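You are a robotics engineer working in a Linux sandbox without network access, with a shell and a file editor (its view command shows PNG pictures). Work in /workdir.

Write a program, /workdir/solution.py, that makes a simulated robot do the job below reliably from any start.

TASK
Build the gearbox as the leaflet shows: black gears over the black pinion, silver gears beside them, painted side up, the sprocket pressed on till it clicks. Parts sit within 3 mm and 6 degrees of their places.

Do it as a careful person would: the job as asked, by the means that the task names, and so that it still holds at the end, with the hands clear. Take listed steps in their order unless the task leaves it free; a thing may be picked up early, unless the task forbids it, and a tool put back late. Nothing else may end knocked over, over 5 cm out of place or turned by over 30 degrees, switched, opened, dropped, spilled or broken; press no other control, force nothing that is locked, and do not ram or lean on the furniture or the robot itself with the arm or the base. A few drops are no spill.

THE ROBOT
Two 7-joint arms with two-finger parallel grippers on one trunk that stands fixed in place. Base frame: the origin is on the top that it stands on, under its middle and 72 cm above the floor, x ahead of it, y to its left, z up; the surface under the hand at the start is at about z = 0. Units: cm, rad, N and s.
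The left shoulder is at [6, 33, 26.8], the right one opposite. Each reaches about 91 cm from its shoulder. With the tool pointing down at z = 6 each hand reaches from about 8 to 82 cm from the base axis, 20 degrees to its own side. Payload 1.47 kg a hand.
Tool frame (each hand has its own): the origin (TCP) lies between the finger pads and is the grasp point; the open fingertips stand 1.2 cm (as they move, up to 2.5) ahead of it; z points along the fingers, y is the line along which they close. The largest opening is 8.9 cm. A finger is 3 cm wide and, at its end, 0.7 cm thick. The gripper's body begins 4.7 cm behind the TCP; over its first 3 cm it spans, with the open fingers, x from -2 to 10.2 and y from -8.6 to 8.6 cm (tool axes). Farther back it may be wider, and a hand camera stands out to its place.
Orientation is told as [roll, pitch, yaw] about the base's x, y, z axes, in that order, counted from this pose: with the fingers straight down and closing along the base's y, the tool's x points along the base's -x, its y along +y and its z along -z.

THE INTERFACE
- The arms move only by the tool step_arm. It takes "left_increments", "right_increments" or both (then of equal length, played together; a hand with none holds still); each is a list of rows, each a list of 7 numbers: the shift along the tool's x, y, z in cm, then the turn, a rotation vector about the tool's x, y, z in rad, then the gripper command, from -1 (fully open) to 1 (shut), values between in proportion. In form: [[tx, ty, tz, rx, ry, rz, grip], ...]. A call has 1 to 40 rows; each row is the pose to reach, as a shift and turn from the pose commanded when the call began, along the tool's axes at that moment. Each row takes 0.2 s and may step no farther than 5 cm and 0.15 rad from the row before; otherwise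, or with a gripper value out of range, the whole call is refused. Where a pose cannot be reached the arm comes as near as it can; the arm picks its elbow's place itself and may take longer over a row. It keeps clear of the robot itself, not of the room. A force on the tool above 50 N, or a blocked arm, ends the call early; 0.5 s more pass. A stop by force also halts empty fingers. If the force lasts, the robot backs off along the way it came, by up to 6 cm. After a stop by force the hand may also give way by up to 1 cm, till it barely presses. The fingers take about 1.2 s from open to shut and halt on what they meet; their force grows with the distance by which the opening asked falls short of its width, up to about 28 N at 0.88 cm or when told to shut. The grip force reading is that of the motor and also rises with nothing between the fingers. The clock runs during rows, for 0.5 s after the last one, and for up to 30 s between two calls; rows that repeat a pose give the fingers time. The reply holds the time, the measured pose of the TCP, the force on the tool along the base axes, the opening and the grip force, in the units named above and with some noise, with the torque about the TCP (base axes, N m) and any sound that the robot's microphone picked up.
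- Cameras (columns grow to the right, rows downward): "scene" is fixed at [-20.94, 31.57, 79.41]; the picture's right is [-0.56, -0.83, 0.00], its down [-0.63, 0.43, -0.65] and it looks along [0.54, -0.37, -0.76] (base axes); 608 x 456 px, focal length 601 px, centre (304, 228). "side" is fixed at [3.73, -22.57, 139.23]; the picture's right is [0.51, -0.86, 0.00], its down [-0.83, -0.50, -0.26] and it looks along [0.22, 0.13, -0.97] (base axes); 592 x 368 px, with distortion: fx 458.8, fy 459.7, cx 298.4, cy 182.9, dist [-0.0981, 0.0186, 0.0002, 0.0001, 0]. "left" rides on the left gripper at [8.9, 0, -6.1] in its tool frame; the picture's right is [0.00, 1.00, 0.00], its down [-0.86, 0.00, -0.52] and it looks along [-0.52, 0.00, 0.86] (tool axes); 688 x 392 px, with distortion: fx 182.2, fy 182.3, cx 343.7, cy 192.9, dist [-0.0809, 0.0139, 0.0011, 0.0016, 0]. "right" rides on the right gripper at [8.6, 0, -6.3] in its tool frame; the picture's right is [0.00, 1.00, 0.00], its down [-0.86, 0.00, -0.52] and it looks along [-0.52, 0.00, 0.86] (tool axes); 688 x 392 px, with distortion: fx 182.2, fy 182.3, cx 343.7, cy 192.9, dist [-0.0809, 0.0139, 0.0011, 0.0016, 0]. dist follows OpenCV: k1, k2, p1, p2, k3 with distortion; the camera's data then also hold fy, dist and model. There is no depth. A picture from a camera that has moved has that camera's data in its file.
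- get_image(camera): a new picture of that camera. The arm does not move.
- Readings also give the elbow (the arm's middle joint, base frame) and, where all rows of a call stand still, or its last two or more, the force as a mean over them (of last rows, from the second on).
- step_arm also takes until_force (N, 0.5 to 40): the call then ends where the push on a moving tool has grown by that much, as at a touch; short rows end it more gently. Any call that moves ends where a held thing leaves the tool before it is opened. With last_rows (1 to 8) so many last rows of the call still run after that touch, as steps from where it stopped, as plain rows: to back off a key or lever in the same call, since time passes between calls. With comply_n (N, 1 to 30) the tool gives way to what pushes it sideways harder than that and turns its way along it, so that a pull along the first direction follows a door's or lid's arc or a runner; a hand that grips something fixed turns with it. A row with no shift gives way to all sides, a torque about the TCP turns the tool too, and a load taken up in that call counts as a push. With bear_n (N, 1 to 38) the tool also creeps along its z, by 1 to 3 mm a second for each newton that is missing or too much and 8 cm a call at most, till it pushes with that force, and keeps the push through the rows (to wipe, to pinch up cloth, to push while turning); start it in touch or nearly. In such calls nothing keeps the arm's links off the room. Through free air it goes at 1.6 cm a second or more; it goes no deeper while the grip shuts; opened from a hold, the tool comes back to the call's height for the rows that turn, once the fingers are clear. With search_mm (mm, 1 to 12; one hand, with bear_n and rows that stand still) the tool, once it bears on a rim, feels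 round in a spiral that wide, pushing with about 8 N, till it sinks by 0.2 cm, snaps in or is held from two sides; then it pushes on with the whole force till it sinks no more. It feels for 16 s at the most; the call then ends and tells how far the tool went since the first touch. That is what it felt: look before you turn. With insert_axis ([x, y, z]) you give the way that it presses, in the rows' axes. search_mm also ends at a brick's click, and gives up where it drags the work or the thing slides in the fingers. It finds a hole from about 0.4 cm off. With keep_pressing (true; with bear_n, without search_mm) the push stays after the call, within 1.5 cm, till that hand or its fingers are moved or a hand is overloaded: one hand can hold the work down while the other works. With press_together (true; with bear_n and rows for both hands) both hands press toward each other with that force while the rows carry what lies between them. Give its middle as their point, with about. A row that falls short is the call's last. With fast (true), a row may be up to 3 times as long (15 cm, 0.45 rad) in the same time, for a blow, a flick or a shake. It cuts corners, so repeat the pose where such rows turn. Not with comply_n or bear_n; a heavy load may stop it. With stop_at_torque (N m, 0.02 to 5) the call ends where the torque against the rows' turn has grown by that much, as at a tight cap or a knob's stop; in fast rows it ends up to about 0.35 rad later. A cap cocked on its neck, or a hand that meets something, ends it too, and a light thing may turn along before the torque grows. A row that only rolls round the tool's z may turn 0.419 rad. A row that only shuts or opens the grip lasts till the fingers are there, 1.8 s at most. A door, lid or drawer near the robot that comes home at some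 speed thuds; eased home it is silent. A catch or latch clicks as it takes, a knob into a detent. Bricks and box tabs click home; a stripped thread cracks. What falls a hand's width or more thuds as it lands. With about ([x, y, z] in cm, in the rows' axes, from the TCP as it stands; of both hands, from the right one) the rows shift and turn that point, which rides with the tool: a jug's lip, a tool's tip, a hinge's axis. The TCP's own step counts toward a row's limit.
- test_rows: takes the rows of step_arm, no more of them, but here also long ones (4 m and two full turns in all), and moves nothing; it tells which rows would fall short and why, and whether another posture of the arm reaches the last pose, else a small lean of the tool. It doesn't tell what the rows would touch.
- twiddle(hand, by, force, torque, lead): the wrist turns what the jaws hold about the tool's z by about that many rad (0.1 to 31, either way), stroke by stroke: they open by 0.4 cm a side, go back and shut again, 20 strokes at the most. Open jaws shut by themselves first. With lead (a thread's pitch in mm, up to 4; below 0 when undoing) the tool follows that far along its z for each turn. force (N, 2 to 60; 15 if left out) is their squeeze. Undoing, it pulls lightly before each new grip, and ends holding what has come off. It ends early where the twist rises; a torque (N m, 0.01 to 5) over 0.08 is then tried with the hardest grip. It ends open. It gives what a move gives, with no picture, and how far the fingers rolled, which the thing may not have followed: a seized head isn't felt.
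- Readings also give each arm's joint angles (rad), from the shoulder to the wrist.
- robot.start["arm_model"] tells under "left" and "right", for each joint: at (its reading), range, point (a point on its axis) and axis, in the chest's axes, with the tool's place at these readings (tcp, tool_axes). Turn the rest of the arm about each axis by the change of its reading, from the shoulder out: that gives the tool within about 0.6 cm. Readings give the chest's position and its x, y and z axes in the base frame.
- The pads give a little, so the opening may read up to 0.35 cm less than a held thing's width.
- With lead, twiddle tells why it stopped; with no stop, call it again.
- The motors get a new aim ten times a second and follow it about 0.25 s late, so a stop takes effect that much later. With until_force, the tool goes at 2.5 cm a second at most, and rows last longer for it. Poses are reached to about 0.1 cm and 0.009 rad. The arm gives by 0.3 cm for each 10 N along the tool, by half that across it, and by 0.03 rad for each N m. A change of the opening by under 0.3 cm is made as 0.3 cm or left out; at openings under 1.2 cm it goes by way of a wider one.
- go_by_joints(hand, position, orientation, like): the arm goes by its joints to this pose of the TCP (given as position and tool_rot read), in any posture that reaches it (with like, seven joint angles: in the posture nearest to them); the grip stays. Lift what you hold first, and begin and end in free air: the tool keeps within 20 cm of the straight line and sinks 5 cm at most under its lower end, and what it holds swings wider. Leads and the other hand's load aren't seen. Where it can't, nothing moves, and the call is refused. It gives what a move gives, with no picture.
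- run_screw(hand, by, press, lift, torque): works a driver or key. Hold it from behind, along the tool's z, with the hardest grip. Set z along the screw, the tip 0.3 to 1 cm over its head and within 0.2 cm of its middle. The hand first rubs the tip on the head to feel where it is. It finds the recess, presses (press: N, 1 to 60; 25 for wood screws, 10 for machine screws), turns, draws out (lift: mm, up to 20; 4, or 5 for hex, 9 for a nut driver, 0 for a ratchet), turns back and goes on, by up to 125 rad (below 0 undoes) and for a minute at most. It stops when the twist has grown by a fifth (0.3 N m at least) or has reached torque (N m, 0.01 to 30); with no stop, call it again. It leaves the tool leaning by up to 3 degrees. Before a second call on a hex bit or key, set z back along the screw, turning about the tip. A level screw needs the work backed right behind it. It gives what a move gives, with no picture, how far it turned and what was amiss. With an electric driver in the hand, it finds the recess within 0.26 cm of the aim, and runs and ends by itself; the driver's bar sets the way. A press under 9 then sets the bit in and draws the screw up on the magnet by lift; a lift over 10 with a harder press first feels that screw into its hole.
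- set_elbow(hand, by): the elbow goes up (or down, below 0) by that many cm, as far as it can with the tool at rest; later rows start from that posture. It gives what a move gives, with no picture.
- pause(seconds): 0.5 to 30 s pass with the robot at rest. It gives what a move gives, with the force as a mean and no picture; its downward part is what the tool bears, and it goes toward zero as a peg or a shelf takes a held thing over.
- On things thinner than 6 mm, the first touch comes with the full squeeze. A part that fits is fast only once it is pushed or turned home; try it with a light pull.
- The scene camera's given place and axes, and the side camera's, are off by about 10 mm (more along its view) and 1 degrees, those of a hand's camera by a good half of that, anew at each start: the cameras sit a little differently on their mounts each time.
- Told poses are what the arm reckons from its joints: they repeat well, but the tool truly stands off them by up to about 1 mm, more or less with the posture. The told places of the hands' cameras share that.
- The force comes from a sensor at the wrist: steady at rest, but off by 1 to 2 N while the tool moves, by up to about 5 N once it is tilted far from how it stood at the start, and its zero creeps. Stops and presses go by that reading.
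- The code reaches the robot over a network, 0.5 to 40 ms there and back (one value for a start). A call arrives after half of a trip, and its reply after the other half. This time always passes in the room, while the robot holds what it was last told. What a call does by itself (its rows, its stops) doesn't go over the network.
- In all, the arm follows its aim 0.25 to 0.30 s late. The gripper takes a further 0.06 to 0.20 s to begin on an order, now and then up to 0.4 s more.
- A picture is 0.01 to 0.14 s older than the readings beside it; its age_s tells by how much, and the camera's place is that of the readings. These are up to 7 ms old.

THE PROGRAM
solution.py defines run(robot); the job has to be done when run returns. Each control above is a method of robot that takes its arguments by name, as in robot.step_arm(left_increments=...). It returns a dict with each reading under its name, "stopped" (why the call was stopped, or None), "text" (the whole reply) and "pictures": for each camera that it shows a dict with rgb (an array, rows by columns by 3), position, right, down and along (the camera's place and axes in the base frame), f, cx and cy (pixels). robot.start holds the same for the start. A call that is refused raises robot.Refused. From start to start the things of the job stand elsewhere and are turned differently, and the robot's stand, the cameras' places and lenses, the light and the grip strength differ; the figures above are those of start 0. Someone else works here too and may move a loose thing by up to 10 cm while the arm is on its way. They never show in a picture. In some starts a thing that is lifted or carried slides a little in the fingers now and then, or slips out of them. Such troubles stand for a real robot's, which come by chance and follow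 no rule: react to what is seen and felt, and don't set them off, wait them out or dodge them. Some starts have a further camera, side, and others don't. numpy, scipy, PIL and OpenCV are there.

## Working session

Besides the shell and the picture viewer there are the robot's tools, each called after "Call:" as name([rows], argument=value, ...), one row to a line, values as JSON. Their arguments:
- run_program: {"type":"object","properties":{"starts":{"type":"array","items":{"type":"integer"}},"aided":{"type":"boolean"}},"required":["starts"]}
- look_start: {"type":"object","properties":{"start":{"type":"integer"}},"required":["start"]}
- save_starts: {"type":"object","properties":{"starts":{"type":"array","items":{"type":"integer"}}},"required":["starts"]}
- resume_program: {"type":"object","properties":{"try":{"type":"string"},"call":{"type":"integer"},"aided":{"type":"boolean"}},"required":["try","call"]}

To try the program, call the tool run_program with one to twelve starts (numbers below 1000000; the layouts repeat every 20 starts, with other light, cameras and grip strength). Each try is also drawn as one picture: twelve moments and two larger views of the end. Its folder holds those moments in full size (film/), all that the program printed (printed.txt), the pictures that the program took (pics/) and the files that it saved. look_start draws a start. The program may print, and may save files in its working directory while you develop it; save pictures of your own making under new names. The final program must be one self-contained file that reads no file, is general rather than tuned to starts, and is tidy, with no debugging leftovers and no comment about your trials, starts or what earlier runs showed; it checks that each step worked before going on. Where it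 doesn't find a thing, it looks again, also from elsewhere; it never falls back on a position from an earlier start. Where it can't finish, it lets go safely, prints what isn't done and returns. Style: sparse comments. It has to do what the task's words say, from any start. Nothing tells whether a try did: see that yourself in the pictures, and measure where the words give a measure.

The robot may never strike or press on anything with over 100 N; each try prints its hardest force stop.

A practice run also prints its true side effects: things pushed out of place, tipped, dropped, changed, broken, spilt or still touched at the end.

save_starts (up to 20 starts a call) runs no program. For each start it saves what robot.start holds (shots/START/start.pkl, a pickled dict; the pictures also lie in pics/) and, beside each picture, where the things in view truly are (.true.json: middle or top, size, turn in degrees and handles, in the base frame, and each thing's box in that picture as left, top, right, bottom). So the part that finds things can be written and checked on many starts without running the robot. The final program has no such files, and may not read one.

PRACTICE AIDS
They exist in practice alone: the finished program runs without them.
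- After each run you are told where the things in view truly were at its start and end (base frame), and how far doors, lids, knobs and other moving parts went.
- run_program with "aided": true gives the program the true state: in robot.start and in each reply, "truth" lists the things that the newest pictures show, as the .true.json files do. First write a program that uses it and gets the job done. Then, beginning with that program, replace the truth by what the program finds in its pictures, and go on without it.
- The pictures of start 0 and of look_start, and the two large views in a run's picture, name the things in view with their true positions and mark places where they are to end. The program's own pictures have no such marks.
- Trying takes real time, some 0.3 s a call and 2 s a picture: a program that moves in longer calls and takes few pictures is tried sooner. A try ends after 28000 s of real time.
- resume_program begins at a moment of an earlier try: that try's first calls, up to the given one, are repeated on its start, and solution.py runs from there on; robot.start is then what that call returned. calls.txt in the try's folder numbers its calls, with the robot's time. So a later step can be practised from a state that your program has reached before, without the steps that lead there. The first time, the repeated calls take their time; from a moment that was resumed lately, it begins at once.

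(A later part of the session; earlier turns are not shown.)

Call:
run_program(starts=[60,81,82,83,85,86,88,90,92,95,96,97], aided=true)

```text
start 60: the program ran to its end; ended at 1448 s after 769 calls; force stops 0; side effects: none; picture: runs/032_start60/film.png
truly, at the start (base frame, cm): pinion shaft middle [44.0, 0.0, 6.6], turned -90.0 degrees; plain shaft middle [44.0, -6.0, 7.3], turned -90.0 degrees; red ringed silver gear middle [16.5, 20.1, 0.7], turned -167.0 degrees; yellow ringed silver gear middle [33.5, 10.5, 2.2], turned -90.0 degrees; yellow ringed black gear middle [27.6, 13.0, 2.2], turned 110.0 degrees; blue ringed silver gear middle [36.4, 18.4, 2.2], turned 47.0 degrees; blue ringed black gear middle [33.6, -34.7, 2.2], turned -85.0 degrees; green ringed silver gear middle [36.5, -24.2, 2.2], turned 25.0 degrees; green ringed black gear middle [45.4, 16.5, 2.2], turned -76.0 degrees; bronze spacer middle [50.2, 23.3, 1.9], turned -117.0 degrees; dowel pin middle [24.0, -22.8, 3.0], turned -90.0 degrees; ball bearing middle [49.1, -28.0, 2.0], turned 12.0 degrees; bronze spacer middle [18.6, 11.6, 0.4], turned 45.0 degrees; dowel pin middle [24.0, -27.0, 3.0], turned -90.0 degrees; ball bearing middle [20.3, -25.6, 1.4], turned 82.0 degrees; shift drum middle [44.0, -12.5, 6.8], turned -90.0 degrees
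truly, at the end (base frame, cm): pinion shaft middle [28.5, -2.8, 7.2], turned -78.0 degrees; plain shaft middle [28.5, -7.0, 7.9], turned -65.0 degrees; red ringed silver gear middle [16.5, 20.1, 0.7], turned -167.0 degrees; yellow ringed silver gear middle [33.5, 10.5, 2.2], turned -90.0 degrees; yellow ringed black gear middle [27.6, 13.0, 2.2], turned 110.0 degrees; blue ringed silver gear middle [36.3, 18.0, 2.2], turned 50.0 degrees; blue ringed black gear middle [33.6, -34.7, 2.2], turned -85.0 degrees; green ringed silver gear middle [36.5, -24.2, 2.2], turned 25.0 degrees; green ringed black gear middle [45.5, 16.5, 2.2], turned -76.0 degrees; bronze spacer middle [50.2, 23.3, 1.9], turned -117.0 degrees; dowel pin middle [28.5, -15.2, 11.0], turned 98.0 degrees; ball bearing middle [49.1, -28.0, 2.0], turned 12.0 degrees; bronze spacer middle [18.6, 11.6, 0.4], turned 45.0 degrees; dowel pin middle [28.5, 1.2, 11.0], turned -90.0 degrees; ball bearing middle [20.2, -25.6, 1.4], turned 82.0 degrees; shift drum middle [28.5, -12.0, 7.4], turned -56.0 degrees
113 pinion shaft: it slipped out of the fingers
174 plain shaft: it slipped out of the fingers
249 dowel: it slipped out of the fingers
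506 dowel: the fingers did not close on it as they should
544 dowel: it is no longer where it was
587 dowel: the fingers did not close on it as they should
839 dowel: it slipped out of the fingers
940 dowel: the fingers did not close on it as they should
1031 dowel: the fingers met something beside it
1082 dowel: the fingers did not close on it as they should
1398 shift drum: it slipped out of the fingers
built 18 sim 1448.2 real 2409 calls 769 views 198

start 81: the program ran to its end; ended at 476 s after 299 calls; force stops 0; side effects: none; picture: runs/032_start81/film.png
truly, at the start (base frame, cm): pinion shaft middle [44.0, 5.0, 6.6], turned -90.0 degrees; plain shaft middle [44.0, -1.0, 7.3], turned -90.0 degrees; red ringed silver gear middle [22.7, 21.0, 2.2], turned 2.0 degrees; yellow ringed silver gear middle [33.5, 15.5, 2.2], turned -90.0 degrees; yellow ringed black gear middle [24.7, 15.0, 2.2], turned -90.0 degrees; blue ringed silver gear middle [37.0, 28.1, 2.2], turned -25.0 degrees; blue ringed black gear middle [32.5, -25.6, 2.2], turned -90.0 degrees; green ringed silver gear middle [41.0, -12.6, 2.2], turned -101.0 degrees; green ringed black gear middle [48.5, 17.5, 2.2], turned 21.0 degrees; bronze spacer middle [16.8, 21.4, 0.4], turned -28.0 degrees; dowel pin middle [24.0, -17.8, 3.0], turned -90.0 degrees; ball bearing middle [23.2, -37.3, 2.0], turned 118.0 degrees; bronze spacer middle [47.9, 11.2, 1.9], turned -90.0 degrees; dowel pin middle [24.0, -22.0, 3.0], turned -90.0 degrees; ball bearing middle [50.7, -21.6, 2.0], turned -10.0 degrees; shift drum middle [44.0, -7.5, 6.8], turned -90.0 degrees
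truly, at the end (base frame, cm): pinion shaft middle [28.5, 2.2, 7.2], turned -105.0 degrees; plain shaft middle [28.5, -2.0, 7.9], turned -90.0 degrees; red ringed silver gear middle [22.7, 21.0, 2.2], turned 2.0 degrees; yellow ringed silver gear middle [33.5, 15.5, 2.2], turned -90.0 degrees; yellow ringed black gear middle [24.7, 15.0, 2.2], turned -90.0 degrees; blue ringed silver gear middle [37.0, 28.1, 2.2], turned -25.0 degrees; blue ringed black gear middle [32.5, -25.6, 2.2], turned -90.0 degrees; green ringed silver gear middle [41.0, -12.6, 2.2], turned -101.0 degrees; green ringed black gear middle [48.5, 17.5, 2.2], turned 21.0 degrees; bronze spacer middle [16.8, 21.4, 0.4], turned -28.0 degrees; dowel pin middle [28.5, -10.2, 11.0], turned -121.0 degrees; ball bearing middle [23.2, -37.3, 2.0], turned 118.0 degrees; bronze spacer middle [47.9, 11.2, 1.9], turned -90.0 degrees; dowel pin middle [28.5, 6.2, 11.0], turned -74.0 degrees; ball bearing middle [50.7, -21.6, 2.0], turned -10.0 degrees; shift drum middle [28.5, -7.0, 7.4], turned -90.0 degrees
115 pinion shaft: it slipped out of the fingers
185 plain shaft: it slipped out of the fingers
251 dowel: it slipped out of the fingers
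340 dowel: it slipped out of the fingers
424 shift drum: it slipped out of the fingers
built 18 sim 476.3 real 873 calls 299 views 68

start 82: the program ran to its end; ended at 1422 s after 764 calls; force stops 0; side effects: none; picture: runs/032_start82/film.png
truly, at the start (base frame, cm): pinion shaft middle [44.0, 5.0, 6.6], turned -90.0 degrees; plain shaft middle [44.0, -1.0, 7.3], turned -90.0 degrees; red ringed silver gear middle [25.5, 24.2, 2.2], turned -65.0 degrees; yellow ringed silver gear middle [36.1, 17.2, 2.2], turned -67.0 degrees; yellow ringed black gear middle [21.3, 17.2, 2.2], turned 112.0 degrees; blue ringed silver gear middle [33.5, 27.1, 2.2], turned 31.0 degrees; blue ringed black gear middle [32.5, -25.6, 2.2], turned -90.0 degrees; green ringed silver gear middle [29.4, -17.6, 2.2], turned -45.0 degrees; green ringed black gear middle [51.9, 21.7, 2.2], turned -116.0 degrees; bronze spacer middle [43.1, 23.5, 1.9], turned -13.0 degrees; dowel pin middle [24.0, -17.8, 3.0], turned -90.0 degrees; ball bearing middle [23.5, -37.3, 2.0], turned 97.0 degrees; bronze spacer middle [51.6, 10.9, 1.9], turned 165.0 degrees; dowel pin middle [24.0, -22.0, 3.0], turned -90.0 degrees; ball bearing middle [19.9, -31.3, 1.2], turned -81.0 degrees; shift drum middle [44.0, -7.5, 6.8], turned -90.0 degrees
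truly, at the end (base frame, cm): pinion shaft middle [28.5, 2.2, 7.2], turned -91.0 degrees; plain shaft middle [28.5, -2.0, 7.9], turned -105.0 degrees; red ringed silver gear middle [25.5, 24.2, 2.2], turned -65.0 degrees; yellow ringed silver gear middle [36.1, 17.2, 2.2], turned -67.0 degrees; yellow ringed black gear middle [21.3, 17.2, 2.2], turned 112.0 degrees; blue ringed silver gear middle [33.5, 27.1, 2.2], turned 31.0 degrees; blue ringed black gear middle [32.5, -25.6, 2.2], turned -90.0 degrees; green ringed silver gear middle [29.4, -17.6, 2.2], turned -45.0 degrees; green ringed black gear middle [51.9, 21.7, 2.2], turned -116.0 degrees; bronze spacer middle [43.1, 23.5, 1.9], turned -13.0 degrees; dowel pin middle [30.8, 4.6, 2.7], turned -129.0 degrees; ball bearing middle [23.5, -37.3, 2.0], turned 97.0 degrees; bronze spacer middle [51.6, 10.9, 1.9], turned 165.0 degrees; dowel pin middle [24.0, -22.0, 3.0], turned -90.0 degrees; ball bearing middle [19.9, -31.3, 1.2], turned -81.0 degrees; shift drum middle [28.5, -7.0, 7.4], turned -120.0 degrees
116 pinion shaft: it slipped out of the fingers
179 plain shaft: it slipped out of the fingers
256 dowel: it slipped out of the fingers
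307 dowel: the fingertips do not feel it in its seat
397 dowel: it is not found
442 dowel: the fingertips do not feel it in its seat
593 dowel: it is not found
616 dowel: the fingertips do not feel it in its seat
778 dowel: it is not found
806 dowel: the fingertips do not feel it in its seat
955 dowel: it is not found
FAILED the dowel could not be fitted
1078 dowel: it is not found
1167 dowel: it is not found
1255 dowel: it is not found
1327 dowel: it is not found
FAILED the dowel could not be fitted
1369 shift drum: it slipped out of the fingers
built 18 sim 1422.5 real 2309 calls 764 views 272

start 83: the program ran to its end; ended at 690 s after 382 calls; force stops 0; side effects: none; picture: runs/032_start83/film.png
truly, at the start (base frame, cm): pinion shaft middle [44.0, 5.0, 6.6], turned -90.0 degrees; plain shaft middle [44.0, -1.0, 7.3], turned -90.0 degrees; red ringed silver gear middle [23.1, 26.4, 2.2], turned -178.0 degrees; yellow ringed silver gear middle [35.1, 15.3, 2.2], turned -171.0 degrees; yellow ringed black gear middle [19.2, 19.1, 0.7], turned -23.0 degrees; blue ringed silver gear middle [32.1, 22.6, 2.2], turned 125.0 degrees; blue ringed black gear middle [32.5, -25.6, 2.2], turned -90.0 degrees; green ringed silver gear middle [32.0, -18.5, 2.2], turned -90.0 degrees; green ringed black gear middle [42.7, 21.0, 2.2], turned -90.0 degrees; bronze spacer middle [50.5, 10.8, 1.9], turned -8.0 degrees; dowel pin middle [24.0, -17.8, 3.0], turned -90.0 degrees; ball bearing middle [48.3, -22.0, 2.0], turned 40.0 degrees; bronze spacer middle [50.0, 27.5, 1.9], turned 107.0 degrees; dowel pin middle [24.0, -22.0, 3.0], turned -90.0 degrees; ball bearing middle [24.3, -35.7, 2.0], turned 91.0 degrees; shift drum middle [44.0, -7.5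, 6.8], turned -90.0 degrees
truly, at the end (base frame, cm): pinion shaft middle [28.5, 2.2, 7.2], turned -90.0 degrees; plain shaft middle [28.5, -2.0, 7.9], turned -68.0 degrees; red ringed silver gear middle [23.1, 26.4, 2.2], turned -178.0 degrees; yellow ringed silver gear middle [35.1, 15.3, 2.2], turned -171.0 degrees; yellow ringed black gear middle [19.2, 19.1, 0.7], turned -23.0 degrees; blue ringed silver gear middle [32.1, 22.6, 2.2], turned 125.0 degrees; blue ringed black gear middle [32.5, -25.6, 2.2], turned -90.0 degrees; green ringed silver gear middle [32.0, -18.5, 2.2], turned -90.0 degrees; green ringed black gear middle [42.7, 21.0, 2.2], turned -90.0 degrees; bronze spacer middle [50.5, 10.8, 1.9], turned -8.0 degrees; dowel pin middle [28.5, 6.2, 11.0], turned -61.0 degrees; ball bearing middle [48.3, -22.0, 2.0], turned 40.0 degrees; bronze spacer middle [50.0, 27.5, 1.9], turned 107.0 degrees; dowel pin middle [28.5, -10.2, 11.0], turned 13.0 degrees; ball bearing middle [24.3, -35.7, 2.0], turned 91.0 degrees; shift drum middle [28.5, -7.0, 7.4], turned -76.0 degrees
116 pinion shaft: it slipped out of the fingers
174 plain shaft: it slipped out of the fingers
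249 dowel: it slipped out of the fingers
336 dowel: it slipped out of the fingers
636 shift drum: it slipped out of the fingers
built 18 sim 689.5 real 1223 calls 382 views 83

start 85: the program ran to its end; ended at 522 s after 316 calls; force stops 0; side effects: none; picture: runs/032_start85/film.png
truly, at the start (base frame, cm): pinion shaft middle [44.0, 0.0, 6.6], turned -90.0 degrees; plain shaft middle [44.0, -6.0, 7.3], turned -90.0 degrees; red ringed silver gear middle [25.3, 19.4, 2.2], turned 31.0 degrees; yellow ringed silver gear middle [35.0, 11.5, 2.2], turned -155.0 degrees; yellow ringed black gear middle [18.1, 4.0, 0.7], turned -174.0 degrees; blue ringed silver gear middle [35.9, 21.8, 2.2], turned 163.0 degrees; blue ringed black gear middle [33.5, -32.4, 2.2], turned 76.0 degrees; green ringed silver gear middle [32.0, -23.5, 2.2], turned -90.0 degrees; green ringed black gear middle [43.9, 13.3, 2.2], turned -45.0 degrees; bronze spacer middle [49.8, 14.9, 1.9], turned -100.0 degrees; dowel pin middle [24.0, -22.8, 3.0], turned -90.0 degrees; ball bearing middle [48.5, -25.9, 2.0], turned -1.0 degrees; bronze spacer middle [50.4, -1.4, 1.9], turned -156.0 degrees; dowel pin middle [24.0, -27.0, 3.0], turned -90.0 degrees; ball bearing middle [23.6, -32.6, 2.0], turned 104.0 degrees; shift drum middle [44.0, -12.5, 6.8], turned -90.0 degrees
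truly, at the end (base frame, cm): pinion shaft middle [28.5, -2.8, 7.2], turned -75.0 degrees; plain shaft middle [28.5, -7.0, 7.9], turned -86.0 degrees; red ringed silver gear middle [25.3, 19.4, 2.2], turned 31.0 degrees; yellow ringed silver gear middle [35.0, 11.5, 2.2], turned -155.0 degrees; yellow ringed black gear middle [18.1, 4.0, 0.7], turned -174.0 degrees; blue ringed silver gear middle [35.9, 21.8, 2.2], turned 163.0 degrees; blue ringed black gear middle [33.5, -32.4, 2.2], turned 76.0 degrees; green ringed silver gear middle [32.0, -23.5, 2.2], turned -90.0 degrees; green ringed black gear middle [43.9, 13.3, 2.2], turned -45.0 degrees; bronze spacer middle [49.8, 14.9, 1.9], turned -100.0 degrees; dowel pin middle [28.5, 1.2, 11.0], turned -74.0 degrees; ball bearing middle [48.5, -25.9, 2.0], turned -1.0 degrees; bronze spacer middle [50.4, -1.4, 1.9], turned -156.0 degrees; dowel pin middle [28.5, -15.2, 11.0], turned -79.0 degrees; ball bearing middle [23.6, -32.6, 2.0], turned 104.0 degrees; shift drum middle [28.5, -12.0, 7.4], turned -76.0 degrees
115 pinion shaft: it slipped out of the fingers
177 plain shaft: it slipped out of the fingers
252 dowel: it slipped out of the fingers
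359 dowel: it slipped out of the fingers
463 shift drum: it slipped out of the fingers
built 18 sim 522.3 real 966 calls 316 views 68

start 86: the program ran to its end; ended at 1223 s after 617 calls; force stops 0; side effects: none; picture: runs/032_start86/film.png
truly, at the start (base frame, cm): pinion shaft middle [44.0, -5.0, 6.6], turned -90.0 degrees; plain shaft middle [44.0, -11.0, 7.3], turned -90.0 degrees; red ringed silver gear middle [16.9, 17.8, 0.7], turned 20.0 degrees; yellow ringed silver gear middle [32.0, 7.3, 2.2], turned 165.0 degrees; yellow ringed black gear middle [21.3, 7.8, 2.2], turned 25.0 degrees; blue ringed silver gear middle [32.2, 18.1, 2.2], turned 27.0 degrees; blue ringed black gear middle [35.7, -36.2, 2.2], turned -137.0 degrees; green ringed silver gear middle [30.2, -29.6, 2.2], turned 97.0 degrees; green ringed black gear middle [46.0, 11.7, 2.2], turned 46.0 degrees; bronze spacer middle [50.0, 2.7, 1.9], turned 167.0 degrees; dowel pin middle [24.0, -27.8, 3.0], turned -90.0 degrees; ball bearing middle [21.2, -38.9, 2.0], turned -94.0 degrees; bronze spacer middle [49.4, -17.5, 1.9], turned 81.0 degrees; dowel pin middle [24.0, -32.0, 3.0], turned -90.0 degrees; ball bearing middle [40.0, -22.4, 2.0], turned -24.0 degrees; shift drum middle [44.0, -17.5, 6.8], turned -90.0 degrees
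truly, at the end (base frame, cm): pinion shaft middle [28.5, -7.8, 7.2], turned -101.0 degrees; plain shaft middle [28.5, -12.0, 7.9], turned -101.0 degrees; red ringed silver gear middle [16.9, 17.8, 0.7], turned 20.0 degrees; yellow ringed silver gear middle [32.0, 7.3, 2.2], turned 165.0 degrees; yellow ringed black gear middle [21.3, 7.8, 2.2], turned 25.0 degrees; blue ringed silver gear middle [32.2, 18.1, 2.2], turned 27.0 degrees; blue ringed black gear middle [35.7, -36.2, 2.2], turned -137.0 degrees; green ringed silver gear middle [30.2, -29.6, 2.2], turned 97.0 degrees; green ringed black gear middle [46.6, 11.7, 2.2], turned 46.0 degrees; bronze spacer middle [50.0, 2.7, 1.9], turned 167.0 degrees; dowel pin middle [43.1, 12.2, 1.9], turned -4.0 degrees; ball bearing middle [21.2, -38.9, 2.0], turned -94.0 degrees; bronze spacer middle [49.4, -17.5, 1.9], turned 81.0 degrees; dowel pin middle [28.5, -3.8, 11.0], turned -75.0 degrees; ball bearing middle [40.0, -22.4, 2.0], turned -24.0 degrees; shift drum middle [28.5, -17.0, 7.4], turned -49.0 degrees
117 pinion shaft: it slipped out of the fingers
191 plain shaft: it slipped out of the fingers
268 dowel: it slipped out of the fingers
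462 dowel: it slipped out of the fingers
566 dowel: it is no longer where it was
615 dowel: the fingers did not close on it as they should
724 dowel: the fingers did not close on it as they should
764 dowel: the fingers did not close on it as they should
804 dowel: the fingers did not close on it as they should
956 dowel: the fingers met something beside it
1075 dowel: the fingers did not close on it as they should
1112 dowel: the fingers met something beside it
1150 dowel: the fingers met something beside it
FAILED the dowel could not be fitted
1172 shift drum: it slipped out of the fingers
built 18 sim 1222.6 real 2017 calls 617 views 156

start 88: the program ran to its end; ended at 1236 s after 636 calls; force stops 0; side effects: none; picture: runs/032_start88/film.png
truly, at the start (base frame, cm): pinion shaft middle [39.0, 10.0, 6.6], turned -90.0 degrees; plain shaft middle [39.0, 4.0, 7.3], turned -90.0 degrees; red ringed silver gear middle [20.3, 27.0, 2.2], turned -149.0 degrees; yellow ringed silver gear middle [28.5, 20.5, 2.2], turned -90.0 degrees; yellow ringed black gear middle [11.5, 21.6, 0.7], turned 129.0 degrees; blue ringed silver gear middle [33.6, 34.4, 2.2], turned -3.0 degrees; blue ringed black gear middle [29.8, -21.2, 2.2], turned 147.0 degrees; green ringed silver gear middle [28.9, -12.7, 2.2], turned -145.0 degrees; green ringed black gear middle [40.8, 25.2, 2.2], turned 169.0 degrees; bronze spacer middle [41.8, 32.8, 1.9], turned 24.0 degrees; dowel pin middle [19.0, -12.8, 3.0], turned -90.0 degrees; ball bearing middle [15.3, -23.4, 1.4], turned 123.0 degrees; bronze spacer middle [49.6, 16.9, 0.4], turned -164.0 degrees; dowel pin middle [19.0, -17.0, 3.0], turned -90.0 degrees; ball bearing middle [33.9, -6.4, 2.0],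 turned -99.0 degrees; shift drum middle [39.0, -2.5, 6.8], turned -90.0 degrees
truly, at the end (base frame, cm): pinion shaft middle [23.5, 7.2, 7.2], turned -106.0 degrees; plain shaft middle [23.5, 3.0, 7.9], turned -122.0 degrees; red ringed silver gear middle [20.3, 27.0, 2.2], turned -149.0 degrees; yellow ringed silver gear middle [28.5, 20.5, 2.2], turned -90.0 degrees; yellow ringed black gear middle [11.5, 21.6, 0.7], turned 129.0 degrees; blue ringed silver gear middle [33.6, 34.4, 2.2], turned -3.0 degrees; blue ringed black gear middle [29.8, -21.2, 2.2], turned 147.0 degrees; green ringed silver gear middle [28.9, -12.7, 2.2], turned -145.0 degrees; green ringed black gear middle [40.8, 25.2, 2.2], turned 169.0 degrees; bronze spacer middle [41.8, 32.8, 1.9], turned 24.0 degrees; dowel pin middle [23.5, -5.2, 11.0], turned 112.0 degrees; ball bearing middle [15.3, -23.4, 1.4], turned 123.0 degrees; bronze spacer middle [49.6, 16.9, 0.4], turned -164.0 degrees; dowel pin middle [23.5, 11.2, 11.0], turned -74.0 degrees; ball bearing middle [33.9, -6.4, 2.0], turned -99.0 degrees; shift drum middle [23.5, -2.0, 7.4], turned -75.0 degrees
118 pinion shaft: it slipped out of the fingers
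182 plain shaft: it slipped out of the fingers
259 dowel: it slipped out of the fingers
424 dowel: the fingers did not close on it as they should
541 dowel: the fingers did not close on it as they should
585 dowel: the fingers did not close on it as they should
695 dowel: the fingers did not close on it as they should
735 dowel: the fingers did not close on it as they should
773 dowel: the fingers did not close on it as they should
812 dowel: the fingers did not close on it as they should
1072 dowel: it slipped out of the fingers
1182 shift drum: it slipped out of the fingers
built 18 sim 1236.0 real 2138 calls 636 views 168

start 90: the program ran to its end; ended at 856 s after 446 calls; force stops 0; side effects: none; picture: runs/032_start90/film.png
truly, at the start (base frame, cm): pinion shaft middle [44.0, -5.0, 6.6], turned -90.0 degrees; plain shaft middle [44.0, -11.0, 7.3], turned -90.0 degrees; red ringed silver gear middle [15.2, 17.8, 0.7], turned 80.0 degrees; yellow ringed silver gear middle [31.2, 7.8, 2.2], turned 47.0 degrees; yellow ringed black gear middle [15.5, 9.5, 0.7], turned -45.0 degrees; blue ringed silver gear middle [32.6, 18.6, 2.2], turned 119.0 degrees; blue ringed black gear middle [30.2, -36.2, 2.2], turned 129.0 degrees; green ringed silver gear middle [33.8, -29.6, 2.2], turned 135.0 degrees; green ringed black gear middle [42.7, 11.0, 2.2], turned -90.0 degrees; bronze spacer middle [41.8, 16.5, 1.9], turned 5.0 degrees; dowel pin middle [24.0, -27.8, 3.0], turned -90.0 degrees; ball bearing middle [24.2, -35.7, 2.0], turned 71.0 degrees; bronze spacer middle [50.9, -3.1, 1.9], turned 139.0 degrees; dowel pin middle [24.0, -32.0, 3.0], turned -90.0 degrees; ball bearing middle [20.2, -29.3, 1.4], turned 91.0 degrees; shift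 drum middle [44.0, -17.5, 6.8], turned -90.0 degrees
truly, at the end (base frame, cm): pinion shaft middle [28.5, -7.8, 7.2], turned -119.0 degrees; plain shaft middle [28.5, -12.0, 7.9], turned -70.0 degrees; red ringed silver gear middle [15.2, 17.8, 0.7], turned 80.0 degrees; yellow ringed silver gear middle [31.2, 7.8, 2.2], turned 47.0 degrees; yellow ringed black gear middle [15.5, 9.5, 0.7], turned -45.0 degrees; blue ringed silver gear middle [32.6, 18.6, 2.2], turned 119.0 degrees; blue ringed black gear middle [30.2, -36.2, 2.2], turned 129.0 degrees; green ringed silver gear middle [33.8, -29.6, 2.2], turned 135.0 degrees; green ringed black gear middle [42.7, 11.0, 2.2], turned -90.0 degrees; bronze spacer middle [41.8, 16.5, 1.9], turned 5.0 degrees; dowel pin middle [23.0, -20.9, 1.9], turned 89.0 degrees; ball bearing middle [24.2, -35.7, 2.0], turned 71.0 degrees; bronze spacer middle [50.9, -3.1, 1.9], turned 139.0 degrees; dowel pin middle [28.5, -3.8, 11.0], turned -60.0 degrees; ball bearing middle [20.2, -29.3, 1.4], turned 91.0 degrees; shift drum middle [28.5, -17.0, 7.4], turned -20.0 degrees
116 pinion shaft: it slipped out of the fingers
178 plain shaft: it slipped out of the fingers
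254 dowel: it slipped out of the fingers
356 dowel: no way to take it is found
376 dowel: no way to take it is found
410 dowel: no way to take it is found
501 dowel: no way to take it is found
547 dowel: no way to take it is found
575 dowel: no way to take it is found
603 dowel: no way to take it is found
691 dowel: no way to take it is found
735 dowel: no way to take it is found
766 dowel: no way to take it is found
FAILED the dowel could not be fitted
804 shift drum: it slipped out of the fingers
built 18 sim 855.9 real 1545 calls 446 views 125

start 92: the program ran to its end; ended at 512 s after 312 calls; force stops 0; side effects: none; picture: runs/032_start92/film.png
truly, at the start (base frame, cm): pinion shaft middle [44.0, -5.0, 6.6], turned -90.0 degrees; plain shaft middle [44.0, -11.0, 7.3], turned -90.0 degrees; red ringed silver gear middle [16.6, 18.5, 0.7], turned -173.0 degrees; yellow ringed silver gear middle [33.8, 9.1, 2.2], turned 79.0 degrees; yellow ringed black gear middle [26.6, 4.0, 2.2], turned -27.0 degrees; blue ringed silver gear middle [31.0, 16.9, 2.2], turned -51.0 degrees; blue ringed black gear middle [32.5, -35.6, 2.2], turned -90.0 degrees; green ringed silver gear middle [33.9, -29.6, 2.2], turned -33.0 degrees; green ringed black gear middle [46.2, 10.9, 2.2], turned 152.0 degrees; bronze spacer middle [47.8, -2.9, 1.9], turned -76.0 degrees; dowel pin middle [24.0, -27.8, 3.0], turned -90.0 degrees; ball bearing middle [49.9, -20.1, 2.0], turned -115.0 degrees; bronze spacer middle [50.1, 17.7, 1.9], turned 155.0 degrees; dowel pin middle [24.0, -32.0, 3.0], turned -90.0 degrees; ball bearing middle [26.8, -47.8, 2.0], turned -143.0 degrees; shift drum middle [44.0, -17.5, 6.8], turned -90.0 degrees
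truly, at the end (base frame, cm): pinion shaft middle [28.5, -7.8, 7.2], turned -84.0 degrees; plain shaft middle [28.5, -12.0, 7.9], turned -75.0 degrees; red ringed silver gear middle [16.6, 18.5, 0.7], turned -173.0 degrees; yellow ringed silver gear middle [33.8, 9.1, 2.2], turned 79.0 degrees; yellow ringed black gear middle [26.6, 4.0, 2.2], turned -27.0 degrees; blue ringed silver gear middle [31.0, 16.9, 2.2], turned -51.0 degrees; blue ringed black gear middle [32.5, -35.6, 2.2], turned -90.0 degrees; green ringed silver gear middle [33.9, -29.6, 2.2], turned -33.0 degrees; green ringed black gear middle [46.2, 10.9, 2.2], turned 152.0 degrees; bronze spacer middle [47.8, -2.9, 1.9], turned -76.0 degrees; dowel pin middle [28.5, -3.8, 11.0], turned -45.0 degrees; ball bearing middle [49.9, -20.1, 2.0], turned -115.0 degrees; bronze spacer middle [50.1, 17.7, 1.9], turned 155.0 degrees; dowel pin middle [28.5, -20.2, 11.0], turned -84.0 degrees; ball bearing middle [26.8, -47.8, 2.0], turned -143.0 degrees; shift drum middle [28.5, -17.0, 7.4], turned -138.0 degrees
110 pinion shaft: it slipped out of the fingers
172 plain shaft: it slipped out of the fingers
247 dowel: it slipped out of the fingers
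353 dowel: it slipped out of the fingers
459 shift drum: it slipped out of the fingers
built 18 sim 512.3 real 903 calls 312 views 68

start 95: the program ran to its end; ended at 806 s after 441 calls; force stops 0; side effects: none; picture: runs/032_start95/film.png
truly, at the start (base frame, cm): pinion shaft middle [44.0, -5.0, 6.6], turned -90.0 degrees; plain shaft middle [44.0, -11.0, 7.3], turned -90.0 degrees; red ringed silver gear middle [18.0, 22.8, 0.7], turned -56.0 degrees; yellow ringed silver gear middle [33.5, 5.5, 2.2], turned -90.0 degrees; yellow ringed black gear middle [14.8, -1.5, 0.7], turned 72.0 degrees; blue ringed silver gear middle [26.6, 7.5, 2.2], turned -115.0 degrees; blue ringed black gear middle [35.4, -34.1, 2.2], turned -32.0 degrees; green ringed silver gear middle [30.4, -27.7, 2.2], turned 95.0 degrees; green ringed black gear middle [42.7, 11.0, 2.2], turned -90.0 degrees; bronze spacer middle [52.8, -3.4, 1.1], turned 88.0 degrees; dowel pin middle [24.0, -27.8, 3.0], turned -90.0 degrees; ball bearing middle [50.1, -22.9, 2.0], turned -141.0 degrees; bronze spacer middle [15.1, 14.7, 0.4], turned -145.0 degrees; dowel pin middle [24.0, -32.0, 3.0], turned -90.0 degrees; ball bearing middle [21.0, -47.7, 1.5], turned -1.0 degrees; shift drum middle [44.0, -17.5, 6.8], turned -90.0 degrees
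truly, at the end (base frame, cm): pinion shaft middle [28.5, -7.8, 7.2], turned -79.0 degrees; plain shaft middle [28.5, -12.0, 7.9], turned -101.0 degrees; red ringed silver gear middle [18.0, 22.8, 0.7], turned -56.0 degrees; yellow ringed silver gear middle [33.5, 5.5, 2.2], turned -90.0 degrees; yellow ringed black gear middle [14.8, -1.5, 0.7], turned 72.0 degrees; blue ringed silver gear middle [26.6, 7.5, 2.2], turned -115.0 degrees; blue ringed black gear middle [35.4, -34.1, 2.2], turned -32.0 degrees; green ringed silver gear middle [30.4, -27.7, 2.2], turned 95.0 degrees; green ringed black gear middle [42.7, 11.0, 2.2], turned -90.0 degrees; bronze spacer middle [52.8, -3.4, 1.1], turned 88.0 degrees; dowel pin middle [28.5, -20.2, 11.0], turned -165.0 degrees; ball bearing middle [50.1, -22.9, 2.0], turned -141.0 degrees; bronze spacer middle [15.1, 14.7, 0.4], turned -145.0 degrees; ball bearing middle [20.9, -47.8, 1.5], turned -1.0 degrees; shift drum middle [28.5, -17.0, 7.4], turned -106.0 degrees; bearing plate middle [42.5, -36.0, 2.8], turned -90.0 degrees
107 pinion shaft: it slipped out of the fingers
137 pinion shaft: it slipped out of the fingers
208 plain shaft: it slipped out of the fingers
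283 dowel: it slipped out of the fingers
402 dowel: the fingers did not close on it as they should
647 dowel: it slipped out of the fingers
751 shift drum: it slipped out of the fingers
built 18 sim 805.9 real 1434 calls 441 views 92

start 96: the program ran to its end; ended at 557 s after 318 calls; force stops 0; side effects: none; picture: runs/032_start96/film.png
truly, at the start (base frame, cm): pinion shaft middle [44.0, 5.0, 6.6], turned -90.0 degrees; plain shaft middle [44.0, -1.0, 7.3], turned -90.0 degrees; red ringed silver gear middle [25.0, 23.3, 2.2], turned 117.0 degrees; yellow ringed silver gear middle [33.5, 15.5, 2.2], turned -90.0 degrees; yellow ringed black gear middle [20.2, 14.6, 1.6], turned 161.0 degrees; blue ringed silver gear middle [34.2, 22.4, 2.2], turned 46.0 degrees; blue ringed black gear middle [36.7, -24.2, 2.2], turned -79.0 degrees; green ringed silver gear middle [29.2, -21.8, 2.2], turned -104.0 degrees; green ringed black gear middle [50.4, 19.3, 2.2], turned 121.0 degrees; bronze spacer middle [41.4, 24.4, 1.9], turned -111.0 degrees; dowel pin middle [24.0, -17.8, 3.0], turned -90.0 degrees; ball bearing middle [23.0, -29.4, 2.0], turned 112.0 degrees; bronze spacer middle [45.4, 10.4, 1.9], turned 54.0 degrees; dowel pin middle [24.0, -22.0, 3.0], turned -90.0 degrees; ball bearing middle [23.3, -40.5, 0.5], turned -149.0 degrees; shift drum middle [44.0, -7.5, 6.8], turned -90.0 degrees
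truly, at the end (base frame, cm): pinion shaft middle [28.5, 2.2, 7.2], turned -90.0 degrees; plain shaft middle [28.5, -2.0, 7.9], turned -90.0 degrees; red ringed silver gear middle [25.0, 23.3, 2.2], turned 117.0 degrees; yellow ringed silver gear middle [33.5, 15.5, 2.2], turned -90.0 degrees; yellow ringed black gear middle [20.2, 14.6, 1.6], turned 161.0 degrees; blue ringed silver gear middle [34.2, 22.4, 2.2], turned 46.0 degrees; blue ringed black gear middle [36.7, -24.2, 2.2], turned -79.0 degrees; green ringed silver gear middle [29.2, -21.8, 2.2], turned -104.0 degrees; green ringed black gear middle [50.4, 19.3, 2.2], turned 121.0 degrees; bronze spacer middle [41.4, 24.4, 1.9], turned -111.0 degrees; dowel pin middle [28.5, -10.2, 11.0], turned 31.0 degrees; ball bearing middle [23.0, -29.4, 2.0], turned 112.0 degrees; bronze spacer middle [45.4, 10.4, 1.9], turned 54.0 degrees; dowel pin middle [28.5, 6.2, 11.0], turned -89.0 degrees; ball bearing middle [23.3, -40.5, 0.5], turned -149.0 degrees; shift drum middle [28.5, -7.0, 7.4], turned -104.0 degrees
117 pinion shaft: it slipped out of the fingers
232 dowel: it slipped out of the fingers
319 dowel: it slipped out of the fingers
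502 shift drum: it slipped out of the fingers
built 18 sim 556.9 real 1066 calls 318 views 68

start 97: the program ran to its end; ended at 560 s after 332 calls; force stops 0; side effects: none; picture: runs/032_start97/film.png
truly, at the start (base frame, cm): pinion shaft middle [44.0, 5.0, 6.6], turned -90.0 degrees; plain shaft middle [44.0, -1.0, 7.3], turned -90.0 degrees; red ringed silver gear middle [24.9, 24.9, 2.2], turned -95.0 degrees; yellow ringed silver gear middle [27.4, 15.7, 2.2], turned -126.0 degrees; yellow ringed black gear middle [15.0, 10.4, 0.7], turned 13.0 degrees; blue ringed silver gear middle [36.4, 24.2, 2.2], turned 10.0 degrees; blue ringed black gear middle [32.5, -25.6, 2.2], turned -90.0 degrees; green ringed silver gear middle [28.3, -19.3, 2.2], turned 167.0 degrees; green ringed black gear middle [42.7, 21.0, 2.2], turned -90.0 degrees; bronze spacer middle [48.0, 7.7, 1.9], turned 10.0 degrees; dowel pin middle [24.0, -17.8, 3.0], turned -90.0 degrees; ball bearing middle [49.3, -27.1, 2.0], turned 64.0 degrees; bronze spacer middle [18.5, 21.4, 0.4], turned -11.0 degrees; dowel pin middle [24.0, -22.0, 3.0], turned -90.0 degrees; ball bearing middle [39.4, -12.8, 2.0], turned 36.0 degrees; shift drum middle [44.0, -7.5, 6.8], turned -90.0 degrees
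truly, at the end (base frame, cm): pinion shaft middle [28.5, 2.2, 7.2], turned -105.0 degrees; plain shaft middle [28.5, -2.0, 7.9], turned -91.0 degrees; red ringed silver gear middle [24.9, 24.9, 2.2], turned -95.0 degrees; yellow ringed silver gear middle [27.4, 15.7, 2.2], turned -126.0 degrees; yellow ringed black gear middle [15.0, 10.4, 0.7], turned 13.0 degrees; blue ringed silver gear middle [36.4, 24.2, 2.2], turned 10.0 degrees; blue ringed black gear middle [32.5, -25.6, 2.2], turned -90.0 degrees; green ringed silver gear middle [28.3, -19.3, 2.2], turned 167.0 degrees; green ringed black gear middle [42.7, 21.0, 2.2], turned -90.0 degrees; bronze spacer middle [48.0, 7.7, 1.9], turned 10.0 degrees; dowel pin middle [28.5, 6.2, 11.0], turned -71.0 degrees; ball bearing middle [49.3, -27.1, 2.0], turned 64.0 degrees; bronze spacer middle [18.5, 21.4, 0.4], turned -11.0 degrees; dowel pin middle [28.5, -10.2, 11.0], turned -18.0 degrees; ball bearing middle [39.4, -12.8, 2.0], turned 36.0 degrees; shift drum middle [28.5, -7.0, 7.4], turned -114.0 degrees
109 pinion shaft: it slipped out of the fingers
171 plain shaft: it slipped out of the fingers
244 dowel: it slipped out of the fingers
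331 dowel: it slipped out of the fingers
509 shift drum: it slipped out of the fingers
built 18 sim 559.5 real 1023 calls 332 views 73
```

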